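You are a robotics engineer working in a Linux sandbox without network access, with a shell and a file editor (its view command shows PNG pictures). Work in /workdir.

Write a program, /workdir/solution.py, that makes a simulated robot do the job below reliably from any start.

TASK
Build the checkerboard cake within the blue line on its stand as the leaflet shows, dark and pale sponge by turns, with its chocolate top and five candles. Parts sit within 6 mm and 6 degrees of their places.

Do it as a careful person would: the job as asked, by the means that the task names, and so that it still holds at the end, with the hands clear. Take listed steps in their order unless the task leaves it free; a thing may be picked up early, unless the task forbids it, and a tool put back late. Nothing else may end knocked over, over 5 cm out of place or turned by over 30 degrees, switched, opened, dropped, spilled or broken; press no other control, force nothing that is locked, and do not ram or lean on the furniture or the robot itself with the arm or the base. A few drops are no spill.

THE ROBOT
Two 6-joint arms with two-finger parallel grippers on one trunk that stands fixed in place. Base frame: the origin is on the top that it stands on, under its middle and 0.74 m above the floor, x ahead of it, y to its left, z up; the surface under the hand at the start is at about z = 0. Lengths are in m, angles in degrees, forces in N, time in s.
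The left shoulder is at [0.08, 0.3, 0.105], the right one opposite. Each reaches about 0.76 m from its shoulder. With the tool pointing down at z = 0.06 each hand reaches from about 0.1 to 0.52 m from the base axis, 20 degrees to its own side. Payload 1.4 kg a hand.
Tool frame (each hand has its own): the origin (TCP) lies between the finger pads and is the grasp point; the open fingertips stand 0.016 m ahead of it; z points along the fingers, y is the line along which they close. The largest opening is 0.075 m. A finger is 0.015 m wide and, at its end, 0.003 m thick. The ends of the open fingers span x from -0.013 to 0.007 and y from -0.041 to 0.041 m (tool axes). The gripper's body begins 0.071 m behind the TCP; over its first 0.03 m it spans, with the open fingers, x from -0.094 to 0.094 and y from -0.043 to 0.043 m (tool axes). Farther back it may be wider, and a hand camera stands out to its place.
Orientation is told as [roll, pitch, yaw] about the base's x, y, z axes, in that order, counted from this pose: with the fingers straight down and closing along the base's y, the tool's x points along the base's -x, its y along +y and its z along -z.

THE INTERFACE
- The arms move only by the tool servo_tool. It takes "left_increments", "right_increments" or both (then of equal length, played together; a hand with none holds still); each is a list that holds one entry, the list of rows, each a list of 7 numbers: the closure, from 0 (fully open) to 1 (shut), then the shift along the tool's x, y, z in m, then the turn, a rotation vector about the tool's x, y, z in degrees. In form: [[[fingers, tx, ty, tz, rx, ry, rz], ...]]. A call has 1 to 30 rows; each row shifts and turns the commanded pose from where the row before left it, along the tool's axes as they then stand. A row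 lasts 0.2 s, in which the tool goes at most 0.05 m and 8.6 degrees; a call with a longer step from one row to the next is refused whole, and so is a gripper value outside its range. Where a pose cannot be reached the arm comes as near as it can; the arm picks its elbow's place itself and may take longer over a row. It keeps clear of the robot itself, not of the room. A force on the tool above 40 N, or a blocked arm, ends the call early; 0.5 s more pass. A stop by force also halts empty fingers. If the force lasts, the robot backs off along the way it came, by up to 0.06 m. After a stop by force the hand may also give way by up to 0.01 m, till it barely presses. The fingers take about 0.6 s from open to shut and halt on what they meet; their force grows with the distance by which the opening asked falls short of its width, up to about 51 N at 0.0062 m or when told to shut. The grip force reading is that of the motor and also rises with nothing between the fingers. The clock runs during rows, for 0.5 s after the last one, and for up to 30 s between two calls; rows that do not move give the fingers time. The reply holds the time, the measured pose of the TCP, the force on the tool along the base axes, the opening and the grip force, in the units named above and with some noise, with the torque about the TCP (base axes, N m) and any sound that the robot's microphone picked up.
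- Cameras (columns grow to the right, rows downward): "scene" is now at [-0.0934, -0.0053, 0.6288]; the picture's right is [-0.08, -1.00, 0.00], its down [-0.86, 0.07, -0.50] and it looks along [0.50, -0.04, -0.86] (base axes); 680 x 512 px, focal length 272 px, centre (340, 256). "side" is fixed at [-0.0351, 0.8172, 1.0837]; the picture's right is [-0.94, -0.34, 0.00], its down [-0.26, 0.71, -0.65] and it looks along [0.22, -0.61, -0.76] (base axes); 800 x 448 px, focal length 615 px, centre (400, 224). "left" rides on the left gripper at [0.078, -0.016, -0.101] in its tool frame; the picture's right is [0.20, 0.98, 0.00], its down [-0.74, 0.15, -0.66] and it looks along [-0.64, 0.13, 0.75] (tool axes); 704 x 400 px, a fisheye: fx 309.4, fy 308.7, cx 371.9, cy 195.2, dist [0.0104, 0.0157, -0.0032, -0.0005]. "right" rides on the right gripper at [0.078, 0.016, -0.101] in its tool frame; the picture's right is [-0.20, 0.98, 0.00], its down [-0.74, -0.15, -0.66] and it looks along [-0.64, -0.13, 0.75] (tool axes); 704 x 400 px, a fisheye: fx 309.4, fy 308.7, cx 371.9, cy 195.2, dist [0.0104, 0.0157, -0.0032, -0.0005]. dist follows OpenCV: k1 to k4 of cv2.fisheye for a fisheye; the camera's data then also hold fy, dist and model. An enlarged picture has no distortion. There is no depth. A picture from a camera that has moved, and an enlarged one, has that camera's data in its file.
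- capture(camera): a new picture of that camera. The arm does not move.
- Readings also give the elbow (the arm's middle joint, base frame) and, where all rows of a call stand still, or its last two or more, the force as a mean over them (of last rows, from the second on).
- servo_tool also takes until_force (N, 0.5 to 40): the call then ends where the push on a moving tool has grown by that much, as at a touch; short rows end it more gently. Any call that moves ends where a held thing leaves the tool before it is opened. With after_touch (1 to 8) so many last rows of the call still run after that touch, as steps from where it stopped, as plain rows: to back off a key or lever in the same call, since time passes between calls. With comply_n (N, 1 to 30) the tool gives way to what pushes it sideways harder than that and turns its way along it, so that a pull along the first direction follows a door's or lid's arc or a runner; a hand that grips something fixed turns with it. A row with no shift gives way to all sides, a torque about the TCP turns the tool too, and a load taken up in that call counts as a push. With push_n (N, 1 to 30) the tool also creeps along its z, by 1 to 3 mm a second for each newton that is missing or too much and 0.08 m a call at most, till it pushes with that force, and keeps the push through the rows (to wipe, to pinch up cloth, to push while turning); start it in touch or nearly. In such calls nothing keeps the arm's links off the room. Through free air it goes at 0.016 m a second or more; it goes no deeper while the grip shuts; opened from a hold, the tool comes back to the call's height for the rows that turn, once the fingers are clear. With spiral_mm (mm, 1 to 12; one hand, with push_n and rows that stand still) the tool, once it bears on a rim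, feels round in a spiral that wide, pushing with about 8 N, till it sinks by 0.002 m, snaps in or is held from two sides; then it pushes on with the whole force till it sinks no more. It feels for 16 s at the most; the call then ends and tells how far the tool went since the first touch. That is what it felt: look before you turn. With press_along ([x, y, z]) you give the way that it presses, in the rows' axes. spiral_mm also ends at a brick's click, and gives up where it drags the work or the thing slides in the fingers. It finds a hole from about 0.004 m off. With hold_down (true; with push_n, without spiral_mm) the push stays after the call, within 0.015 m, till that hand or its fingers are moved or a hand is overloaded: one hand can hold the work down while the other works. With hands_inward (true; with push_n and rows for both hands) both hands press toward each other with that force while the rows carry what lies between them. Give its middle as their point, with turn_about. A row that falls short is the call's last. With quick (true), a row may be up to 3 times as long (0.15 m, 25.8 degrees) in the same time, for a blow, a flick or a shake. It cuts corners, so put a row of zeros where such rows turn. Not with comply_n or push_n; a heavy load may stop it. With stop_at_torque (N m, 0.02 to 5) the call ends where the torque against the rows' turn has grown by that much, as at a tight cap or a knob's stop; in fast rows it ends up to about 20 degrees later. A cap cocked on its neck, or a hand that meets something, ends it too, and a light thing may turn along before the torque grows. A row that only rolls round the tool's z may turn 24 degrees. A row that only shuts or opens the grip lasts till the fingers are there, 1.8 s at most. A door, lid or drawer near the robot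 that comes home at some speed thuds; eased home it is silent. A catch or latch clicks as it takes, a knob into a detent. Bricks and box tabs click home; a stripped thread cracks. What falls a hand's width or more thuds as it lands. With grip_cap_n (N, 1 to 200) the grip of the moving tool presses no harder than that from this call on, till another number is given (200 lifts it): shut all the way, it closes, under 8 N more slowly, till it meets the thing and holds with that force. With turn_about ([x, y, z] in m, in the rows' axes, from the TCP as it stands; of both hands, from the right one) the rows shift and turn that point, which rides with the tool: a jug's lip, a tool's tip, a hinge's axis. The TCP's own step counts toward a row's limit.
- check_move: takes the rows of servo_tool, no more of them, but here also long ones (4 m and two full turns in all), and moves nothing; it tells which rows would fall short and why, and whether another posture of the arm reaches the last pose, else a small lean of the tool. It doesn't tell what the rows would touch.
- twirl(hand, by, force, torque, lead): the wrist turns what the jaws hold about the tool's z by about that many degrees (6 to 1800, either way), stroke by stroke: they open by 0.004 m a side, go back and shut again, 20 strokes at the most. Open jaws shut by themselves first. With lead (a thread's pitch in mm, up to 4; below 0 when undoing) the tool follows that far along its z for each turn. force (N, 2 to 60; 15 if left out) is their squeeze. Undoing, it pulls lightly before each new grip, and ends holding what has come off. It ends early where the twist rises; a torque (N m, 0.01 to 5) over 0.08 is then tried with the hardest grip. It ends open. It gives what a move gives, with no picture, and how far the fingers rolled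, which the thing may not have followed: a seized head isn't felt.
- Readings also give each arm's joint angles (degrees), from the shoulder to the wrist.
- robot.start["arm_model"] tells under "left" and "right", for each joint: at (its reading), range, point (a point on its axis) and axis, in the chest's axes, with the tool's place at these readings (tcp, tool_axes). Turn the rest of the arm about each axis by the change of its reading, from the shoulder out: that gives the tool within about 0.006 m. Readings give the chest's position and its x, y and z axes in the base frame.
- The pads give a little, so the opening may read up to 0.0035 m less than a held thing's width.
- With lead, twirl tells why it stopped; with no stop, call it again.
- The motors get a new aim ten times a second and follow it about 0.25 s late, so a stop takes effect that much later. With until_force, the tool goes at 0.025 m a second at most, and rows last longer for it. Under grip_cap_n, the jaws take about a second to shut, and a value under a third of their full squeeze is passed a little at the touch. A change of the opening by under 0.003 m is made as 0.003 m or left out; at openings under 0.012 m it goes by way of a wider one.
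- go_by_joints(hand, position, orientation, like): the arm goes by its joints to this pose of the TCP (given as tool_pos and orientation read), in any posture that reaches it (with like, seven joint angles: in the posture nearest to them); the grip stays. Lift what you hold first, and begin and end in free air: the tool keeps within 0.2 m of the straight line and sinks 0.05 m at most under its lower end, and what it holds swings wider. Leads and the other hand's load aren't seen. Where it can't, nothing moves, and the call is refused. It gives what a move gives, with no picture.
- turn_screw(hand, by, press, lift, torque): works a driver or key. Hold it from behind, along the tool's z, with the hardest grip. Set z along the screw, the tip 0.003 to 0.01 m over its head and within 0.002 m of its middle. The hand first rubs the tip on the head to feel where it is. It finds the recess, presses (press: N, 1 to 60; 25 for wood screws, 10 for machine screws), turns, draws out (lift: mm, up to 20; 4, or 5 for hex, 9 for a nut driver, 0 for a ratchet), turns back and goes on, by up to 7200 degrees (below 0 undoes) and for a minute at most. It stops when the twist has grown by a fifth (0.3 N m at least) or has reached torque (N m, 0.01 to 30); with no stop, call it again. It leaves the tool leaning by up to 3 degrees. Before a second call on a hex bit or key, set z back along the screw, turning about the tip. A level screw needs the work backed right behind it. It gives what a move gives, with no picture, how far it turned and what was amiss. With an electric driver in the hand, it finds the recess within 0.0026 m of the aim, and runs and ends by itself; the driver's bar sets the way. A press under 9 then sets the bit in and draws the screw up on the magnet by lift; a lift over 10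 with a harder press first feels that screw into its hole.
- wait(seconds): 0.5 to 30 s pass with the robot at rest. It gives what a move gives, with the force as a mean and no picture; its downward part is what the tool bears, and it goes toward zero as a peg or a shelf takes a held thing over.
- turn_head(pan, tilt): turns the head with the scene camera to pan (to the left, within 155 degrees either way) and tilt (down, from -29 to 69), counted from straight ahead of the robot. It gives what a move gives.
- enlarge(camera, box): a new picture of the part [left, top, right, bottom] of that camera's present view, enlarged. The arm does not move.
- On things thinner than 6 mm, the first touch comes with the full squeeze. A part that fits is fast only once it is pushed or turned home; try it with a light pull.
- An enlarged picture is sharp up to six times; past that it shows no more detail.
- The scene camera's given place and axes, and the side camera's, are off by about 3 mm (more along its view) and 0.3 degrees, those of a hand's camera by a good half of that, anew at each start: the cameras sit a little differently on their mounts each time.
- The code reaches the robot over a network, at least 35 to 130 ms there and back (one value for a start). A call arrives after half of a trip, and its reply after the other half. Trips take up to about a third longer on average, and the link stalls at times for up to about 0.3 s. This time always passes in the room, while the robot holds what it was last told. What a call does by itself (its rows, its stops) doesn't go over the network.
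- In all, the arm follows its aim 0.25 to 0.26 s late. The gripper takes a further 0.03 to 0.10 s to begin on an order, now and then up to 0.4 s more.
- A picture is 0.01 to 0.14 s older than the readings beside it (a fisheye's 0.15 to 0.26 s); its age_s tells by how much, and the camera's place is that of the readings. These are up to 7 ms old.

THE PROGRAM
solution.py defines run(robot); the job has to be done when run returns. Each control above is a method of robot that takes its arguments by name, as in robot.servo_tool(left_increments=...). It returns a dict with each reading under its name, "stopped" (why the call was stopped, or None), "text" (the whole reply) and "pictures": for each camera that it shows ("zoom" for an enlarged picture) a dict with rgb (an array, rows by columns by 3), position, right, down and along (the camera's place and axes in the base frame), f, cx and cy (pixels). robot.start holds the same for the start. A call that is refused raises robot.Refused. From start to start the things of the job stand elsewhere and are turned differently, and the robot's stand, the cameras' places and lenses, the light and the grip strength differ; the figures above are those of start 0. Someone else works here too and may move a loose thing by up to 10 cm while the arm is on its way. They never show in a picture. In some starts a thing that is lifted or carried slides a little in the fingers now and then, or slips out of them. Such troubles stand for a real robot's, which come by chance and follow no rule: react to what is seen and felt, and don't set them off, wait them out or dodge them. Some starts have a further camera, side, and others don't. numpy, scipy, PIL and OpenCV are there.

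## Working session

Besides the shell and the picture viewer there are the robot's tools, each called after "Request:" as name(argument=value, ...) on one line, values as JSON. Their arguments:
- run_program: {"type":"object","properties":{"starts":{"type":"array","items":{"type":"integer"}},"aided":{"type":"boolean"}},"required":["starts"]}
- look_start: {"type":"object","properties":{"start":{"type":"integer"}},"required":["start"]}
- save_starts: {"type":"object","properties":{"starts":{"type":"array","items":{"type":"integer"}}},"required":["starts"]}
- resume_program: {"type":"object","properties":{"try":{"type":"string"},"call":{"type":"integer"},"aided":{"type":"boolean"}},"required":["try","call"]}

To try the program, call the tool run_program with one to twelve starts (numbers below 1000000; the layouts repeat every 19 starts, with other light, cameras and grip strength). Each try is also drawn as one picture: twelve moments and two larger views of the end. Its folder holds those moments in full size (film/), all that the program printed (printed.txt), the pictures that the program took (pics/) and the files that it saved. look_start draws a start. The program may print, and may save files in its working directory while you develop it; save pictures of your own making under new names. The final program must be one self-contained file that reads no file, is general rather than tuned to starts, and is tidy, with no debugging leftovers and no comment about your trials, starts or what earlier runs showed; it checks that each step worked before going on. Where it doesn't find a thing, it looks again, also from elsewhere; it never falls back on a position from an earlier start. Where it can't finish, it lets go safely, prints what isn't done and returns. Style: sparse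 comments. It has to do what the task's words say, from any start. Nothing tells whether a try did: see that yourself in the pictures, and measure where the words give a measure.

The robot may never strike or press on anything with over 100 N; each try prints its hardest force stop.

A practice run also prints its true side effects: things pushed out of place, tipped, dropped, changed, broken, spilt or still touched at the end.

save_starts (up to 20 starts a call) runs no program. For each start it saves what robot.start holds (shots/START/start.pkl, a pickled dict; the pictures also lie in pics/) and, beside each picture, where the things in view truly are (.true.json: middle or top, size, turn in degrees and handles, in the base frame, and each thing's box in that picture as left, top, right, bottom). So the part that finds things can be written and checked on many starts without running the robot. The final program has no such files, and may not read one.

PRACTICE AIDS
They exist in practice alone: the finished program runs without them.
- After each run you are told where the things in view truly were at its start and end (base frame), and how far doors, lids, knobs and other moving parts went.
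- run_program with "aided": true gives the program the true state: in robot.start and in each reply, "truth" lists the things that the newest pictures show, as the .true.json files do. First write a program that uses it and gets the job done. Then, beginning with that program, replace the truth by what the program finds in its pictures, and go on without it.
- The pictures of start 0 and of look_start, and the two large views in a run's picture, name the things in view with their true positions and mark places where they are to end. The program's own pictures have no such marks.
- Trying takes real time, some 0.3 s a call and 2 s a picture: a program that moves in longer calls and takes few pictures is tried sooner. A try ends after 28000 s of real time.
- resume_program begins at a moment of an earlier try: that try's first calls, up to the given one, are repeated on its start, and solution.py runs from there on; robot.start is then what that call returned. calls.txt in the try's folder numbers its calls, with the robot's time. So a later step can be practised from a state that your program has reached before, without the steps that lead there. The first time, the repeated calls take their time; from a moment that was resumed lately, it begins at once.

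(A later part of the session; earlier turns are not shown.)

Request:
run_program(starts=[172,173,174,175,176,177,178,179,180,181,182,183])

```text
start 172: the program ran to its end; ended at 1003 s after 578 calls; force stops 0; side effects: none; picture: runs/053_start172/film.png
truly, at the start (base frame, m): cake stand middle [0.417, -0.07, 0.034], turned -90.0 degrees; chocolate sponge round middle [0.312, -0.23, 0.027], turned -90.0 degrees; small vanilla sponge ring middle [0.224, -0.469, 0.027], turned -146.0 degrees; large chocolate sponge ring middle [0.454, 0.29, 0.027], turned -90.0 degrees; vanilla sponge round middle [0.386, -0.212, 0.027], turned -46.0 degrees; small chocolate sponge ring middle [0.169, -0.298, 0.02], turned 84.0 degrees; large vanilla sponge ring middle [0.29, 0.29, 0.027], turned -90.0 degrees; chocolate sponge round middle [0.464, -0.284, 0.027], turned 1.0 degrees; small vanilla sponge ring middle [0.292, 0.13, 0.027], turned -90.0 degrees; large chocolate sponge ring middle [0.452, 0.125, 0.027], turned -90.0 degrees; chocolate cake top middle [0.442, -0.4, 0.026], turned -90.0 degrees; birthday candle middle [0.244, 0.01, 0.054], turned -90.0 degrees; birthday candle middle [0.244, -0.035, 0.054], turned -90.0 degrees; birthday candle middle [0.244, -0.08, 0.054], turned -90.0 degrees; birthday candle middle [0.244, -0.125, 0.054], turned -90.0 degrees; birthday candle middle [0.244, -0.17, 0.054], turned -90.0 degrees
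truly, at the end (base frame, m): cake stand middle [0.417, -0.07, 0.034], turned -90.0 degrees; chocolate sponge round middle [0.418, -0.07, 0.119], turned -66.0 degrees; small vanilla sponge ring middle [0.418, -0.071, 0.067], turned -63.0 degrees; large chocolate sponge ring middle [0.417, -0.071, 0.067], turned -126.0 degrees; vanilla sponge round middle [0.42, -0.071, 0.093], turned -34.0 degrees; small chocolate sponge ring middle [0.419, -0.071, 0.093], turned 163.0 degrees; large vanilla sponge ring middle [0.418, -0.071, 0.093], turned -152.0 degrees; chocolate sponge round middle [0.418, -0.071, 0.067], turned 48.0 degrees; small vanilla sponge ring middle [0.419, -0.071, 0.119], turned -114.0 degrees; large chocolate sponge ring middle [0.418, -0.07, 0.119], turned -107.0 degrees; chocolate cake top middle [0.416, -0.07, 0.144], turned -19.0 degrees; birthday candle middle [0.47, -0.072, 0.172], turned -115.0 degrees; birthday candle middle [0.433, -0.02, 0.172], turned -102.0 degrees; birthday candle middle [0.431, -0.122, 0.172], turned -107.0 degrees; birthday candle middle [0.373, -0.038, 0.172], turned -84.0 degrees; birthday candle middle [0.372, -0.101, 0.172], turned -71.0 degrees
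The cake is finished.

start 173: the program ran to its end; ended at 958 s after 551 calls; force stops 0; side effects: none; picture: runs/053_start173/film.png
truly, at the start (base frame, m): cake stand middle [0.416, -0.23, 0.034], turned -90.0 degrees; chocolate sponge round middle [0.31, -0.389, 0.027], turned -90.0 degrees; small vanilla sponge ring middle [0.214, -0.625, 0.027], turned -96.0 degrees; large chocolate sponge ring middle [0.454, 0.13, 0.027], turned -90.0 degrees; vanilla sponge round middle [0.395, -0.389, 0.027], turned -90.0 degrees; small chocolate sponge ring middle [0.221, -0.487, 0.027], turned -84.0 degrees; large vanilla sponge ring middle [0.29, 0.131, 0.027], turned -90.0 degrees; chocolate sponge round middle [0.48, -0.39, 0.027], turned -90.0 degrees; small vanilla sponge ring middle [0.291, -0.029, 0.027], turned -90.0 degrees; large chocolate sponge ring middle [0.451, -0.035, 0.027], turned -90.0 degrees; chocolate cake top middle [0.44, -0.56, 0.026], turned -90.0 degrees; birthday candle middle [0.243, -0.149, 0.054], turned -90.0 degrees; birthday candle middle [0.243, -0.194, 0.054], turned -90.0 degrees; birthday candle middle [0.243, -0.239, 0.054], turned -90.0 degrees; birthday candle middle [0.243, -0.284, 0.054], turned -90.0 degrees; birthday candle middle [0.243, -0.329, 0.054], turned -90.0 degrees
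truly, at the end (base frame, m): cake stand middle [0.416, -0.23, 0.034], turned -90.0 degrees; chocolate sponge round middle [0.416, -0.228, 0.119], turned -43.0 degrees; small vanilla sponge ring middle [0.416, -0.229, 0.119], turned -11.0 degrees; large chocolate sponge ring middle [0.416, -0.229, 0.119], turned -116.0 degrees; vanilla sponge round middle [0.418, -0.23, 0.093], turned -43.0 degrees; small chocolate sponge ring middle [0.418, -0.23, 0.093], turned -23.0 degrees; large vanilla sponge ring middle [0.417, -0.231, 0.093], turned -141.0 degrees; small vanilla sponge ring middle [0.417, -0.231, 0.067], turned -125.0 degrees; large chocolate sponge ring middle [0.417, -0.231, 0.067], turned -117.0 degrees; chocolate cake top middle [0.416, -0.23, 0.144], turned -18.0 degrees; birthday candle middle [0.47, -0.231, 0.172], turned -94.0 degrees; birthday candle middle [0.432, -0.179, 0.172], turned -72.0 degrees; birthday candle middle [0.373, -0.199, 0.172], turned -59.0 degrees; birthday candle middle [0.373, -0.262, 0.172], turned -37.0 degrees; birthday candle middle [0.433, -0.282, 0.172], turned -23.0 degrees; folded red t-shirt middle [0.229, 0.655, 0.031], turned -89.0 degrees
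The cake is finished.

start 174: the program ran to its end; ended at 1275 s after 714 calls; force stops 0; side effects: none; picture: runs/053_start174/film.png
truly, at the start (base frame, m): cake stand middle [0.416, -0.058, 0.034], turned -90.0 degrees; chocolate sponge round middle [0.311, -0.218, 0.027], turned -90.0 degrees; small vanilla sponge ring middle [0.223, -0.454, 0.027], turned -40.0 degrees; large chocolate sponge ring middle [0.453, 0.302, 0.027], turned -90.0 degrees; vanilla sponge round middle [0.373, -0.254, 0.027], turned 6.0 degrees; small chocolate sponge ring middle [0.276, -0.323, 0.027], turned -90.0 degrees; large vanilla sponge ring middle [0.289, 0.302, 0.027], turned -90.0 degrees; chocolate sponge round middle [0.484, -0.262, 0.027], turned -132.0 degrees; small vanilla sponge ring middle [0.291, 0.142, 0.027], turned -90.0 degrees; large chocolate sponge ring middle [0.451, 0.137, 0.027], turned -90.0 degrees; chocolate cake top middle [0.441, -0.388, 0.026], turned -90.0 degrees; birthday candle middle [0.243, 0.022, 0.054], turned -90.0 degrees; birthday candle middle [0.243, -0.023, 0.054], turned -90.0 degrees; birthday candle middle [0.243, -0.068, 0.054], turned -90.0 degrees; birthday candle middle [0.243, -0.113, 0.054], turned -90.0 degrees; birthday candle middle [0.243, -0.158, 0.054], turned -90.0 degrees
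truly, at the end (base frame, m): cake stand middle [0.416, -0.058, 0.034], turned -90.0 degrees; chocolate sponge round middle [0.416, -0.06, 0.119], turned -67.0 degrees; small vanilla sponge ring middle [0.415, -0.058, 0.067], turned 45.0 degrees; large chocolate sponge ring middle [0.415, -0.058, 0.067], turned -124.0 degrees; vanilla sponge round middle [0.418, -0.058, 0.093], turned 62.0 degrees; small chocolate sponge ring middle [0.418, -0.059, 0.093], turned -43.0 degrees; large vanilla sponge ring middle [0.417, -0.059, 0.093], turned -112.0 degrees; chocolate sponge round middle [0.415, -0.058, 0.067], turned -97.0 degrees; small vanilla sponge ring middle [0.416, -0.059, 0.119], turned -113.0 degrees; large chocolate sponge ring middle [0.417, -0.058, 0.119], turned -114.0 degrees; chocolate cake top middle [0.415, -0.059, 0.144], turned -19.0 degrees; birthday candle middle [0.468, -0.059, 0.172], turned -116.0 degrees; birthday candle middle [0.432, -0.008, 0.172], turned -73.0 degrees; birthday candle middle [0.43, -0.11, 0.172], turned -106.0 degrees; birthday candle middle [0.37, -0.09, 0.172], turned -97.0 degrees; birthday candle middle [0.371, -0.026, 0.172], turned -69.0 degrees
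Setback: the pale round is not where it was.
Setback: the right hand cannot reach its goal.
Setback: the cake is not where it was.
The cake is finished.

start 175: the program ran to its end; ended at 1189 s after 670 calls; force stops 0; side effects: none; picture: runs/053_start175/film.png
truly, at the start (base frame, m): cake stand middle [0.417, -0.07, 0.034], turned -90.0 degrees; chocolate sponge round middle [0.312, -0.23, 0.027], turned -90.0 degrees; small vanilla sponge ring middle [0.237, -0.458, 0.027], turned 94.0 degrees; large chocolate sponge ring middle [0.454, 0.29, 0.027], turned -90.0 degrees; vanilla sponge round middle [0.409, -0.287, 0.027], turned 93.0 degrees; small chocolate sponge ring middle [0.203, -0.331, 0.025], turned 67.0 degrees; large vanilla sponge ring middle [0.29, 0.29, 0.027], turned -90.0 degrees; chocolate sponge round middle [0.489, -0.249, 0.027], turned 76.0 degrees; small vanilla sponge ring middle [0.292, 0.13, 0.027], turned -90.0 degrees; large chocolate sponge ring middle [0.452, 0.125, 0.027], turned -90.0 degrees; chocolate cake top middle [0.442, -0.4, 0.026], turned -90.0 degrees; birthday candle middle [0.244, 0.01, 0.054], turned -90.0 degrees; birthday candle middle [0.244, -0.035, 0.054], turned -90.0 degrees; birthday candle middle [0.244, -0.08, 0.054], turned -90.0 degrees; birthday candle middle [0.244, -0.125, 0.054], turned -90.0 degrees; birthday candle middle [0.244, -0.17, 0.054], turned -90.0 degrees
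truly, at the end (base frame, m): cake stand middle [0.417, -0.07, 0.034], turned -90.0 degrees; chocolate sponge round middle [0.417, -0.07, 0.067], turned -55.0 degrees; small vanilla sponge ring middle [0.417, -0.07, 0.067], turned 166.0 degrees; large chocolate sponge ring middle [0.417, -0.07, 0.067], turned -137.0 degrees; vanilla sponge round middle [0.419, -0.072, 0.093], turned 140.0 degrees; small chocolate sponge ring middle [0.417, -0.072, 0.093], turned 152.0 degrees; large vanilla sponge ring middle [0.418, -0.071, 0.093], turned -112.0 degrees; chocolate sponge round middle [0.417, -0.073, 0.119], turned 99.0 degrees; small vanilla sponge ring middle [0.417, -0.072, 0.119], turned -114.0 degrees; large chocolate sponge ring middle [0.418, -0.071, 0.119], turned -102.0 degrees; chocolate cake top middle [0.415, -0.07, 0.144], turned -19.0 degrees; birthday candle middle [0.432, -0.019, 0.172], turned -76.0 degrees; birthday candle middle [0.469, -0.071, 0.172], turned -117.0 degrees; birthday candle middle [0.431, -0.121, 0.172], turned -105.0 degrees; birthday candle middle [0.372, -0.038, 0.172], turned -94.0 degrees; birthday candle middle [0.372, -0.101, 0.172], turned -71.0 degrees
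The cake is finished.

start 176: the program ran to its end; ended at 959 s after 555 calls; force stops 0; side effects: none; picture: runs/053_start176/film.png
truly, at the start (base frame, m): cake stand middle [0.417, -0.27, 0.034], turned -90.0 degrees; chocolate sponge round middle [0.312, -0.43, 0.027], turned -90.0 degrees; small vanilla sponge ring middle [0.254, -0.676, 0.027], turned -161.0 degrees; large chocolate sponge ring middle [0.454, 0.09, 0.027], turned -90.0 degrees; vanilla sponge round middle [0.397, -0.43, 0.027], turned -90.0 degrees; small chocolate sponge ring middle [0.164, -0.53, 0.013], turned 160.0 degrees; large vanilla sponge ring middle [0.29, 0.09, 0.027], turned -90.0 degrees; chocolate sponge round middle [0.482, -0.43, 0.027], turned -90.0 degrees; small vanilla sponge ring middle [0.292, -0.07, 0.027], turned -90.0 degrees; large chocolate sponge ring middle [0.452, -0.075, 0.027], turned -90.0 degrees; chocolate cake top middle [0.442, -0.6, 0.026], turned -90.0 degrees; birthday candle middle [0.244, -0.19, 0.054], turned -90.0 degrees; birthday candle middle [0.244, -0.235, 0.054], turned -90.0 degrees; birthday candle middle [0.244, -0.28, 0.054], turned -90.0 degrees; birthday candle middle [0.244, -0.325, 0.054], turned -90.0 degrees; birthday candle middle [0.244, -0.37, 0.054], turned -90.0 degrees
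truly, at the end (base frame, m): cake stand middle [0.417, -0.27, 0.034], turned -90.0 degrees; chocolate sponge round middle [0.418, -0.271, 0.067], turned -43.0 degrees; small vanilla sponge ring middle [0.418, -0.271, 0.067], turned -101.0 degrees; large chocolate sponge ring middle [0.417, -0.27, 0.119], turned -113.0 degrees; vanilla sponge round middle [0.42, -0.271, 0.093], turned -39.0 degrees; small chocolate sponge ring middle [0.419, -0.27, 0.093], turned -140.0 degrees; large vanilla sponge ring middle [0.417, -0.271, 0.093], turned -140.0 degrees; chocolate sponge round middle [0.416, -0.271, 0.119], turned -55.0 degrees; small vanilla sponge ring middle [0.417, -0.27, 0.119], turned -139.0 degrees; large chocolate sponge ring middle [0.418, -0.271, 0.067], turned -116.0 degrees; chocolate cake top middle [0.417, -0.269, 0.144], turned -18.0 degrees; birthday candle middle [0.471, -0.27, 0.172], turned -73.0 degrees; birthday candle middle [0.374, -0.237, 0.172], turned -61.0 degrees; birthday candle middle [0.374, -0.301, 0.172], turned -49.0 degrees; birthday candle middle [0.433, -0.321, 0.172], turned -36.0 degrees; birthday candle middle [0.434, -0.218, 0.172], turned -16.0 degrees
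The cake is finished.

start 177: the program ran to its end; ended at 1032 s after 579 calls; force stops 0; side effects: none; picture: runs/053_start177/film.png
truly, at the start (base frame, m): cake stand middle [0.417, -0.27, 0.034], turned -90.0 degrees; chocolate sponge round middle [0.312, -0.43, 0.027], turned -90.0 degrees; small vanilla sponge ring middle [0.231, -0.669, 0.027], turned 16.0 degrees; large chocolate sponge ring middle [0.454, 0.09, 0.027], turned -90.0 degrees; vanilla sponge round middle [0.406, -0.485, 0.027], turned -8.0 degrees; small chocolate sponge ring middle [0.145, -0.498, 0.013], turned 104.0 degrees; large vanilla sponge ring middle [0.29, 0.09, 0.027], turned -90.0 degrees; chocolate sponge round middle [0.486, -0.462, 0.027], turned 136.0 degrees; small vanilla sponge ring middle [0.292, -0.07, 0.027], turned -90.0 degrees; large chocolate sponge ring middle [0.452, -0.075, 0.027], turned -90.0 degrees; chocolate cake top middle [0.442, -0.6, 0.026], turned -90.0 degrees; birthday candle middle [0.244, -0.19, 0.054], turned -90.0 degrees; birthday candle middle [0.244, -0.235, 0.054], turned -90.0 degrees; birthday candle middle [0.244, -0.28, 0.054], turned -90.0 degrees; birthday candle middle [0.244, -0.325, 0.054], turned -90.0 degrees; birthday candle middle [0.244, -0.37, 0.054], turned -90.0 degrees
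truly, at the end (base frame, m): cake stand middle [0.417, -0.27, 0.034], turned -90.0 degrees; chocolate sponge round middle [0.418, -0.27, 0.067], turned -42.0 degrees; small vanilla sponge ring middle [0.417, -0.27, 0.119], turned 89.0 degrees; large chocolate sponge ring middle [0.417, -0.27, 0.119], turned -115.0 degrees; vanilla sponge round middle [0.419, -0.27, 0.093], turned 34.0 degrees; small chocolate sponge ring middle [0.42, -0.27, 0.093], turned -170.0 degrees; large vanilla sponge ring middle [0.419, -0.27, 0.093], turned -155.0 degrees; chocolate sponge round middle [0.418, -0.27, 0.119], turned -177.0 degrees; small vanilla sponge ring middle [0.418, -0.27, 0.067], turned -112.0 degrees; large chocolate sponge ring middle [0.418, -0.271, 0.067], turned -117.0 degrees; chocolate cake top middle [0.418, -0.271, 0.144], turned -18.0 degrees; birthday candle middle [0.472, -0.27, 0.172], turned -73.0 degrees; birthday candle middle [0.434, -0.219, 0.172], turned -60.0 degrees; birthday candle middle [0.375, -0.239, 0.172], turned -49.0 degrees; birthday candle middle [0.375, -0.302, 0.172], turned -53.0 degrees; birthday candle middle [0.436, -0.322, 0.172], turned -40.0 degrees
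Setback: the pale small ring is not where it was.
The cake is finished.

start 178: the program ran to its end; ended at 530 s after 326 calls; force stops 0; side effects: none; picture: runs/053_start178/film.png
truly, at the start (base frame, m): cake stand middle [0.417, -0.12, 0.034], turned -90.0 degrees; chocolate sponge round middle [0.312, -0.28, 0.027], turned -90.0 degrees; small vanilla sponge ring middle [0.19, -0.498, 0.023], turned 175.0 degrees; large chocolate sponge ring middle [0.454, 0.24, 0.027], turned -90.0 degrees; vanilla sponge round middle [0.39, -0.287, 0.027], turned 170.0 degrees; small chocolate sponge ring middle [0.19, -0.362, 0.022], turned 140.0 degrees; large vanilla sponge ring middle [0.29, 0.24, 0.027], turned -90.0 degrees; chocolate sponge round middle [0.477, -0.306, 0.027], turned 2.0 degrees; small vanilla sponge ring middle [0.292, 0.08, 0.027], turned -90.0 degrees; large chocolate sponge ring middle [0.452, 0.075, 0.027], turned -90.0 degrees; chocolate cake top middle [0.442, -0.45, 0.026], turned -90.0 degrees; birthday candle middle [0.244, -0.04, 0.054], turned -90.0 degrees; birthday candle middle [0.244, -0.085, 0.054], turned -90.0 degrees; birthday candle middle [0.244, -0.13, 0.054], turned -90.0 degrees; birthday candle middle [0.244, -0.175, 0.054], turned -90.0 degrees; birthday candle middle [0.244, -0.22, 0.054], turned -90.0 degrees
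truly, at the end (base frame, m): cake stand middle [0.417, -0.12, 0.034], turned -90.0 degrees; chocolate sponge round middle [0.419, -0.124, 0.067], turned -44.0 degrees; small vanilla sponge ring middle [0.19, -0.498, 0.023], turned 175.0 degrees; large chocolate sponge ring middle [0.454, 0.24, 0.027], turned -90.0 degrees; vanilla sponge round middle [0.39, -0.287, 0.027], turned 169.0 degrees; small chocolate sponge ring middle [0.189, -0.362, 0.022], turned 140.0 degrees; large vanilla sponge ring middle [0.417, -0.104, 0.093], turned -126.0 degrees; chocolate sponge round middle [0.477, -0.306, 0.027], turned 2.0 degrees; small vanilla sponge ring middle [0.419, -0.124, 0.067], turned -125.0 degrees; large chocolate sponge ring middle [0.42, -0.125, 0.067], turned -102.0 degrees; chocolate cake top middle [0.442, -0.45, 0.026], turned -90.0 degrees; birthday candle middle [0.244, -0.04, 0.054], turned -90.0 degrees; birthday candle middle [0.244, -0.085, 0.054], turned -90.0 degrees; birthday candle middle [0.244, -0.13, 0.054], turned -90.0 degrees; birthday candle middle [0.244, -0.175, 0.054], turned -90.0 degrees; birthday candle middle [0.244, -0.22, 0.054], turned -90.0 degrees
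Setback: the right arm was stopped: stopped in row 27 (right hand): the held thing left the tool; the commanded pose is now the measured one.
Setback: the stand is nowhere to be seen.
Setback: the stand is nowhere to be seen.
Setback: the stand is nowhere to be seen.
Setback: the stand is nowhere to be seen.
Setback: the stand is nowhere to be seen.
Setback: the stand is nowhere to be seen.
Not done: pale large ring, dark small ring, pale round, dark large ring, pale small ring, dark round, dark top, candle, candle, candle, candle, candle

start 179: the program ran to its end; ended at 1048 s after 593 calls; force stops 0; side effects: none; picture: runs/053_start179/film.png
truly, at the start (base frame, m): cake stand middle [0.415, -0.191, 0.034], turned -90.0 degrees; chocolate sponge round middle [0.31, -0.351, 0.027], turned -90.0 degrees; small vanilla sponge ring middle [0.19, -0.579, 0.023], turned -89.0 degrees; large chocolate sponge ring middle [0.452, 0.169, 0.027], turned -90.0 degrees; vanilla sponge round middle [0.389, -0.38, 0.027], turned -60.0 degrees; small chocolate sponge ring middle [0.166, -0.431, 0.02], turned 11.0 degrees; large vanilla sponge ring middle [0.288, 0.169, 0.027], turned -90.0 degrees; chocolate sponge round middle [0.467, -0.329, 0.027], turned -167.0 degrees; small vanilla sponge ring middle [0.29, 0.009, 0.027], turned -90.0 degrees; large chocolate sponge ring middle [0.45, 0.004, 0.027], turned -90.0 degrees; chocolate cake top middle [0.439, -0.521, 0.026], turned -90.0 degrees; birthday candle middle [0.242, -0.111, 0.054], turned -90.0 degrees; birthday candle middle [0.242, -0.156, 0.054], turned -90.0 degrees; birthday candle middle [0.242, -0.201, 0.054], turned -90.0 degrees; birthday candle middle [0.242, -0.246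, 0.054], turned -90.0 degrees; birthday candle middle [0.242, -0.291, 0.054], turned -90.0 degrees
truly, at the end (base frame, m): cake stand middle [0.415, -0.191, 0.034], turned -90.0 degrees; chocolate sponge round middle [0.415, -0.191, 0.067], turned -42.0 degrees; small vanilla sponge ring middle [0.416, -0.189, 0.119], turned 6.0 degrees; large chocolate sponge ring middle [0.415, -0.189, 0.119], turned -148.0 degrees; vanilla sponge round middle [0.415, -0.189, 0.093], turned -12.0 degrees; small chocolate sponge ring middle [0.415, -0.19, 0.093], turned 121.0 degrees; large vanilla sponge ring middle [0.415, -0.191, 0.093], turned -118.0 degrees; chocolate sponge round middle [0.417, -0.189, 0.119], turned -153.0 degrees; small vanilla sponge ring middle [0.415, -0.191, 0.067], turned -125.0 degrees; large chocolate sponge ring middle [0.415, -0.191, 0.067], turned -104.0 degrees; chocolate cake top middle [0.415, -0.19, 0.144], turned -18.0 degrees; birthday candle middle [0.468, -0.19, 0.172], turned -108.0 degrees; birthday candle middle [0.431, -0.139, 0.172], turned -96.0 degrees; birthday candle middle [0.431, -0.241, 0.172], turned -72.0 degrees; birthday candle middle [0.37, -0.222, 0.172], turned -49.0 degrees; birthday candle middle [0.371, -0.158, 0.172], turned -27.0 degrees
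The cake is finished.

start 180: the program ran to its end; ended at 1123 s after 620 calls; force stops 0; side effects: none; picture: runs/053_start180/film.png
truly, at the start (base frame, m): cake stand middle [0.417, -0.12, 0.034], turned -90.0 degrees; chocolate sponge round middle [0.312, -0.28, 0.027], turned -90.0 degrees; small vanilla sponge ring middle [0.24, -0.515, 0.027], turned 116.0 degrees; large chocolate sponge ring middle [0.454, 0.24, 0.027], turned -90.0 degrees; vanilla sponge round middle [0.386, -0.297, 0.027], turned -128.0 degrees; small chocolate sponge ring middle [0.277, -0.385, 0.027], turned -90.0 degrees; large vanilla sponge ring middle [0.29, 0.24, 0.027], turned -90.0 degrees; chocolate sponge round middle [0.485, -0.301, 0.027], turned 21.0 degrees; small vanilla sponge ring middle [0.292, 0.08, 0.027], turned -90.0 degrees; large chocolate sponge ring middle [0.452, 0.075, 0.027], turned -90.0 degrees; chocolate cake top middle [0.442, -0.45, 0.026], turned -90.0 degrees; birthday candle middle [0.244, -0.04, 0.054], turned -90.0 degrees; birthday candle middle [0.244, -0.085, 0.054], turned -90.0 degrees; birthday candle middle [0.244, -0.13, 0.054], turned -90.0 degrees; birthday candle middle [0.244, -0.175, 0.054], turned -90.0 degrees; birthday candle middle [0.244, -0.22, 0.054], turned -90.0 degrees
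truly, at the end (base frame, m): cake stand middle [0.417, -0.12, 0.034], turned -90.0 degrees; chocolate sponge round middle [0.417, -0.12, 0.119], turned -54.0 degrees; small vanilla sponge ring middle [0.417, -0.119, 0.067], turned -169.0 degrees; large chocolate sponge ring middle [0.416, -0.12, 0.119], turned -123.0 degrees; vanilla sponge round middle [0.418, -0.12, 0.093], turned -80.0 degrees; small chocolate sponge ring middle [0.418, -0.121, 0.093], turned -42.0 degrees; large vanilla sponge ring middle [0.417, -0.12, 0.093], turned -125.0 degrees; chocolate sponge round middle [0.418, -0.119, 0.067], turned 69.0 degrees; small vanilla sponge ring middle [0.417, -0.12, 0.119], turned -124.0 degrees; large chocolate sponge ring middle [0.417, -0.119, 0.067], turned -102.0 degrees; chocolate cake top middle [0.417, -0.119, 0.144], turned -18.0 degrees; birthday candle middle [0.433, -0.068, 0.172], turned -96.0 degrees; birthday candle middle [0.471, -0.119, 0.172], turned -107.0 degrees; birthday candle middle [0.434, -0.17, 0.172], turned -99.0 degrees; birthday candle middle [0.372, -0.088, 0.172], turned -71.0 degrees; birthday candle middle [0.373, -0.151, 0.172], turned -50.0 degrees
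The cake is finished.

start 181: the program ran to its end; ended at 1051 s after 601 calls; force stops 0; side effects: none; picture: runs/053_start181/film.png
truly, at the start (base frame, m): cake stand middle [0.417, -0.07, 0.034], turned -90.0 degrees; chocolate sponge round middle [0.312, -0.23, 0.027], turned -90.0 degrees; small vanilla sponge ring middle [0.277, -0.455, 0.027], turned -90.0 degrees; large chocolate sponge ring middle [0.454, 0.29, 0.027], turned -90.0 degrees; vanilla sponge round middle [0.382, -0.23, 0.027], turned 1.0 degrees; small chocolate sponge ring middle [0.201, -0.332, 0.025], turned 89.0 degrees; large vanilla sponge ring middle [0.29, 0.29, 0.027], turned -90.0 degrees; chocolate sponge round middle [0.479, -0.252, 0.027], turned -166.0 degrees; small vanilla sponge ring middle [0.292, 0.13, 0.027], turned -90.0 degrees; large chocolate sponge ring middle [0.452, 0.125, 0.027], turned -90.0 degrees; chocolate cake top middle [0.442, -0.4, 0.026], turned -90.0 degrees; birthday candle middle [0.244, 0.01, 0.054], turned -90.0 degrees; birthday candle middle [0.244, -0.035, 0.054], turned -90.0 degrees; birthday candle middle [0.244, -0.08, 0.054], turned -90.0 degrees; birthday candle middle [0.244, -0.125, 0.054], turned -90.0 degrees; birthday candle middle [0.244, -0.17, 0.054], turned -90.0 degrees
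truly, at the end (base frame, m): cake stand middle [0.417, -0.07, 0.034], turned -90.0 degrees; chocolate sponge round middle [0.419, -0.071, 0.067], turned -53.0 degrees; small vanilla sponge ring middle [0.418, -0.071, 0.067], turned -31.0 degrees; large chocolate sponge ring middle [0.417, -0.071, 0.067], turned -136.0 degrees; vanilla sponge round middle [0.417, -0.068, 0.093], turned 37.0 degrees; small chocolate sponge ring middle [0.417, -0.069, 0.093], turned -168.0 degrees; large vanilla sponge ring middle [0.418, -0.069, 0.093], turned -150.0 degrees; chocolate sponge round middle [0.418, -0.069, 0.119], turned -119.0 degrees; small vanilla sponge ring middle [0.417, -0.07, 0.119], turned -112.0 degrees; large chocolate sponge ring middle [0.416, -0.07, 0.119], turned -101.0 degrees; chocolate cake top middle [0.418, -0.07, 0.144], turned -18.0 degrees; birthday candle middle [0.472, -0.07, 0.172], turned -88.0 degrees; birthday candle middle [0.434, -0.018, 0.172], turned -106.0 degrees; birthday candle middle [0.435, -0.121, 0.172], turned -96.0 degrees; birthday candle middle [0.375, -0.102, 0.172], turned -86.0 degrees; birthday candle middle [0.373, -0.038, 0.172], turned -74.0 degrees
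The cake is finished.

start 182: the program ran to its end; ended at 1035 s after 598 calls; force stops 0; side effects: none; picture: runs/053_start182/film.png
truly, at the start (base frame, m): cake stand middle [0.417, -0.07, 0.034], turned -90.0 degrees; chocolate sponge round middle [0.312, -0.23, 0.027], turned -90.0 degrees; small vanilla sponge ring middle [0.176, -0.435, 0.021], turned 161.0 degrees; large chocolate sponge ring middle [0.454, 0.29, 0.027], turned -90.0 degrees; vanilla sponge round middle [0.381, -0.214, 0.027], turned -26.0 degrees; small chocolate sponge ring middle [0.217, -0.297, 0.027], turned -176.0 degrees; large vanilla sponge ring middle [0.29, 0.29, 0.027], turned -90.0 degrees; chocolate sponge round middle [0.483, -0.259, 0.027], turned 140.0 degrees; small vanilla sponge ring middle [0.292, 0.13, 0.027], turned -90.0 degrees; large chocolate sponge ring middle [0.452, 0.125, 0.027], turned -90.0 degrees; chocolate cake top middle [0.442, -0.4, 0.026], turned -90.0 degrees; birthday candle middle [0.244, 0.01, 0.054], turned -90.0 degrees; birthday candle middle [0.244, -0.035, 0.054], turned -90.0 degrees; birthday candle middle [0.244, -0.08, 0.054], turned -90.0 degrees; birthday candle middle [0.244, -0.125, 0.054], turned -90.0 degrees; birthday candle middle [0.244, -0.17, 0.054], turned -90.0 degrees
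truly, at the end (base frame, m): cake stand middle [0.417, -0.07, 0.034], turned -90.0 degrees; chocolate sponge round middle [0.417, -0.07, 0.067], turned -52.0 degrees; small vanilla sponge ring middle [0.418, -0.069, 0.119], turned -67.0 degrees; large chocolate sponge ring middle [0.418, -0.07, 0.119], turned -126.0 degrees; vanilla sponge round middle [0.42, -0.07, 0.093], turned -27.0 degrees; small chocolate sponge ring middle [0.419, -0.07, 0.093], turned -105.0 degrees; large vanilla sponge ring middle [0.417, -0.07, 0.093], turned -150.0 degrees; chocolate sponge round middle [0.418, -0.07, 0.119], turned -173.0 degrees; small vanilla sponge ring middle [0.418, -0.07, 0.067], turned -112.0 degrees; large chocolate sponge ring middle [0.417, -0.071, 0.067], turned -126.0 degrees; chocolate cake top middle [0.419, -0.071, 0.144], turned -19.0 degrees; birthday candle middle [0.472, -0.072, 0.172], turned -117.0 degrees; birthday candle middle [0.436, -0.02, 0.172], turned -104.0 degrees; birthday candle middle [0.434, -0.123, 0.172], turned -96.0 degrees; birthday candle middle [0.375, -0.039, 0.172], turned -95.0 degrees; birthday candle middle [0.374, -0.102, 0.172], turned -73.0 degrees
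Setback: the dark top has not stayed in its place.
The cake is finished.

start 183: the program ran to its end; ended at 1141 s after 626 calls; force stops 0; side effects: none; picture: runs/053_start183/film.png
truly, at the start (base frame, m): cake stand middle [0.417, -0.07, 0.034], turned -90.0 degrees; chocolate sponge round middle [0.312, -0.23, 0.027], turned -90.0 degrees; small vanilla sponge ring middle [0.191, -0.464, 0.023], turned 146.0 degrees; large chocolate sponge ring middle [0.454, 0.29, 0.027], turned -90.0 degrees; vanilla sponge round middle [0.414, -0.208, 0.027], turned 101.0 degrees; small chocolate sponge ring middle [0.206, -0.309, 0.026], turned 88.0 degrees; large vanilla sponge ring middle [0.29, 0.29, 0.027], turned -90.0 degrees; chocolate sponge round middle [0.487, -0.277, 0.027], turned -2.0 degrees; small vanilla sponge ring middle [0.292, 0.13, 0.027], turned -90.0 degrees; large chocolate sponge ring middle [0.452, 0.125, 0.027], turned -90.0 degrees; chocolate cake top middle [0.442, -0.4, 0.026], turned -90.0 degrees; birthday candle middle [0.244, 0.01, 0.054], turned -90.0 degrees; birthday candle middle [0.244, -0.035, 0.054], turned -90.0 degrees; birthday candle middle [0.244, -0.08, 0.054], turned -90.0 degrees; birthday candle middle [0.244, -0.125, 0.054], turned -90.0 degrees; birthday candle middle [0.244, -0.17, 0.054], turned -90.0 degrees
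truly, at the end (base frame, m): cake stand middle [0.417, -0.07, 0.034], turned -90.0 degrees; chocolate sponge round middle [0.417, -0.071, 0.119], turned -55.0 degrees; small vanilla sponge ring middle [0.418, -0.07, 0.067], turned -89.0 degrees; large chocolate sponge ring middle [0.417, -0.07, 0.119], turned -150.0 degrees; vanilla sponge round middle [0.419, -0.069, 0.093], turned 90.0 degrees; small chocolate sponge ring middle [0.419, -0.07, 0.093], turned 163.0 degrees; large vanilla sponge ring middle [0.418, -0.07, 0.093], turned -151.0 degrees; chocolate sponge round middle [0.417, -0.069, 0.067], turned 46.0 degrees; small vanilla sponge ring middle [0.418, -0.071, 0.119], turned -113.0 degrees; large chocolate sponge ring middle [0.418, -0.07, 0.067], turned -125.0 degrees; chocolate cake top middle [0.416, -0.071, 0.144], turned -18.0 degrees; birthday candle middle [0.432, -0.02, 0.172], turned -103.0 degrees; birthday candle middle [0.47, -0.071, 0.172], turned -115.0 degrees; birthday candle middle [0.433, -0.123, 0.172], turned -96.0 degrees; birthday candle middle [0.373, -0.039, 0.172], turned -85.0 degrees; birthday candle middle [0.372, -0.103, 0.172], turned -73.0 degrees
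The cake is finished.
```

```bash
cd /workdir && cat runs/053_start178/printed.txt; sed -n 150,330p runs/053_start178/calls.txt | cut -c1-170; ls runs/053_start178/pics | tail -80 | grep png | tr '\n' ' '
```

```text
Setback: the right arm was stopped: stopped in row 27 (right hand): the held thing left the tool; the commanded pose is now the measured one.
Setback: the stand is nowhere to be seen.
Setback: the stand is nowhere to be seen.
Setback: the stand is nowhere to be seen.
Setback: the stand is nowhere to be seen.
Setback: the stand is nowhere to be seen.
Setback: the stand is nowhere to be seen.
Not done: pale large ring, dark small ring, pale round, dark large ring, pale small ring, dark round, dark top, candle, candle, candle, candle, candle
150 284.5 s enlarge
151 286.4 s turn_head
152 286.5 s enlarge
153 288.7 s turn_head
154 288.8 s enlarge
155 291.5 s servo_tool
156 294.1 s servo_tool
157 295.9 s turn_head
158 296.0 s enlarge
159 297.8 s turn_head
160 297.9 s enlarge
161 299.8 s turn_head
162 299.9 s enlarge
163 302.1 s turn_head
164 302.2 s enlarge
165 304.7 s servo_tool
166 307.1 s servo_tool
167 308.9 s turn_head
168 308.9 s enlarge
169 310.7 s turn_head
170 310.8 s enlarge
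171 312.7 s turn_head
172 312.8 s enlarge
173 315.0 s turn_head
174 315.1 s enlarge
175 318.6 s servo_tool
176 322.1 s servo_tool
177 323.8 s turn_head
178 323.9 s enlarge
179 325.6 s turn_head
180 325.7 s enlarge
181 327.6 s turn_head
182 327.7 s enlarge
183 329.9 s turn_head
184 330.0 s enlarge
185 332.7 s servo_tool
186 335.3 s servo_tool
187 337.1 s turn_head
188 337.2 s enlarge
189 338.9 s turn_head
190 339.0 s enlarge
191 340.9 s turn_head
192 341.0 s enlarge
193 343.2 s turn_head
194 343.4 s enlarge
195 345.9 s servo_tool
196 348.3 s servo_tool
197 350.0 s turn_head
198 350.1 s enlarge
199 351.9 s turn_head
200 351.9 s enlarge
201 353.8 s turn_head
202 353.9 s enlarge
203 356.2 s turn_head
204 356.3 s enlarge
205 359.9 s servo_tool
206 363.3 s servo_tool
207 365.1 s turn_head
208 365.2 s enlarge
209 367.0 s turn_head
210 367.1 s enlarge
211 369.1 s turn_head
212 369.2 s enlarge
213 371.4 s turn_head
214 371.5 s enlarge
215 374.2 s servo_tool
216 376.8 s servo_tool
217 378.6 s turn_head
218 378.7 s enlarge
219 380.4 s turn_head
220 380.5 s enlarge
221 382.4 s turn_head
222 382.5 s enlarge
223 384.7 s turn_head
224 384.8 s enlarge
225 387.3 s servo_tool
226 389.7 s servo_tool
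227 391.5 s turn_head
228 391.6 s enlarge
229 393.3 s turn_head
230 393.4 s enlarge
231 395.4 s turn_head
232 395.4 s enlarge
233 397.7 s turn_head
234 397.8 s enlarge
235 401.4 s servo_tool
236 404.8 s servo_tool
237 406.6 s turn_head
238 406.6 s enlarge
239 408.4 s turn_head
240 408.5 s enlarge
241 410.4 s turn_head
242 410.5 s enlarge
243 412.7 s turn_head
244 412.8 s enlarge
245 415.5 s servo_tool
246 418.1 s servo_tool
247 419.9 s turn_head
248 420.0 s enlarge
249 421.7 s turn_head
250 421.8 s enlarge
251 423.7 s turn_head
252 423.9 s enlarge
253 426.1 s turn_head
254 426.3 s enlarge
255 428.8 s servo_tool
256 431.2 s servo_tool
257 433.0 s turn_head
258 433.1 s enlarge
259 434.8 s turn_head
260 434.9 s enlarge
261 437.0 s turn_head
262 437.1 s enlarge
263 439.3 s turn_head
264 439.4 s enlarge
265 442.9 s servo_tool
266 446.3 s servo_tool
267 448.1 s turn_head
268 448.2 s enlarge
269 449.9 s turn_head
270 450.0 s enlarge
271 451.9 s turn_head
272 452.0 s enlarge
273 454.2 s turn_head
274 454.3 s enlarge
275 457.1 s servo_tool
276 459.7 s servo_tool
277 461.5 s turn_head
278 461.5 s enlarge
279 463.3 s turn_head
280 463.4 s enlarge
281 465.3 s turn_head
282 465.4 s enlarge
283 467.6 s turn_head
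284 467.7 s enlarge
285 470.2 s servo_tool
286 472.6 s servo_tool
287 474.4 s turn_head
288 474.5 s enlarge
289 476.2 s turn_head
290 476.3 s enlarge
291 478.2 s turn_head
292 478.3 s enlarge
293 480.5 s turn_head
294 480.6 s enlarge
295 484.1 s servo_tool
296 487.5 s servo_tool
297 489.3 s turn_head
298 489.4 s enlarge
299 491.1 s turn_head
300 491.2 s enlarge
301 493.2 s turn_head
302 493.2 s enlarge
303 495.5 s turn_head
304 495.6 s enlarge
305 498.3 s servo_tool
306 500.9 s servo_tool
307 502.7 s turn_head
308 502.8 s enlarge
309 504.9 s turn_head
310 504.9 s enlarge
311 506.9 s turn_head
312 507.0 s enlarge
313 509.3 s turn_head
314 509.4 s enlarge
315 511.9 s servo_tool
316 514.3 s servo_tool
317 516.1 s turn_head
318 516.2 s enlarge
319 518.0 s turn_head
320 518.1 s enlarge
321 520.1 s turn_head
322 520.2 s enlarge
323 522.4 s turn_head
324 522.5 s enlarge
325 526.1 s servo_tool
326 529.5 s servo_tool
264_zoom.png 266_zoom.png 268_zoom.png 270_zoom.png 275_zoom.png 277_zoom.png 279_zoom.png 281_zoom.png 285_zoom.png 287_zoom.png 290_zoom.png 292_zoom.png 296_zoom.png 298_zoom.png 300_zoom.png 302_zoom.png 307_zoom.png 309_zoom.png 311_zoom.png 313_zoom.png 317_zoom.png 319_zoom.png 321_zoom.png 323_zoom.png 328_zoom.png 330_zoom.png 332_zoom.png 334_zoom.png 338_zoom.png 340_zoom.png 342_zoom.png 345_zoom.png 349_zoom.png 351_zoom.png 353_zoom.png 355_zoom.png 359_zoom.png 361_zoom.png 363_zoom.png 366_zoom.png 
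```

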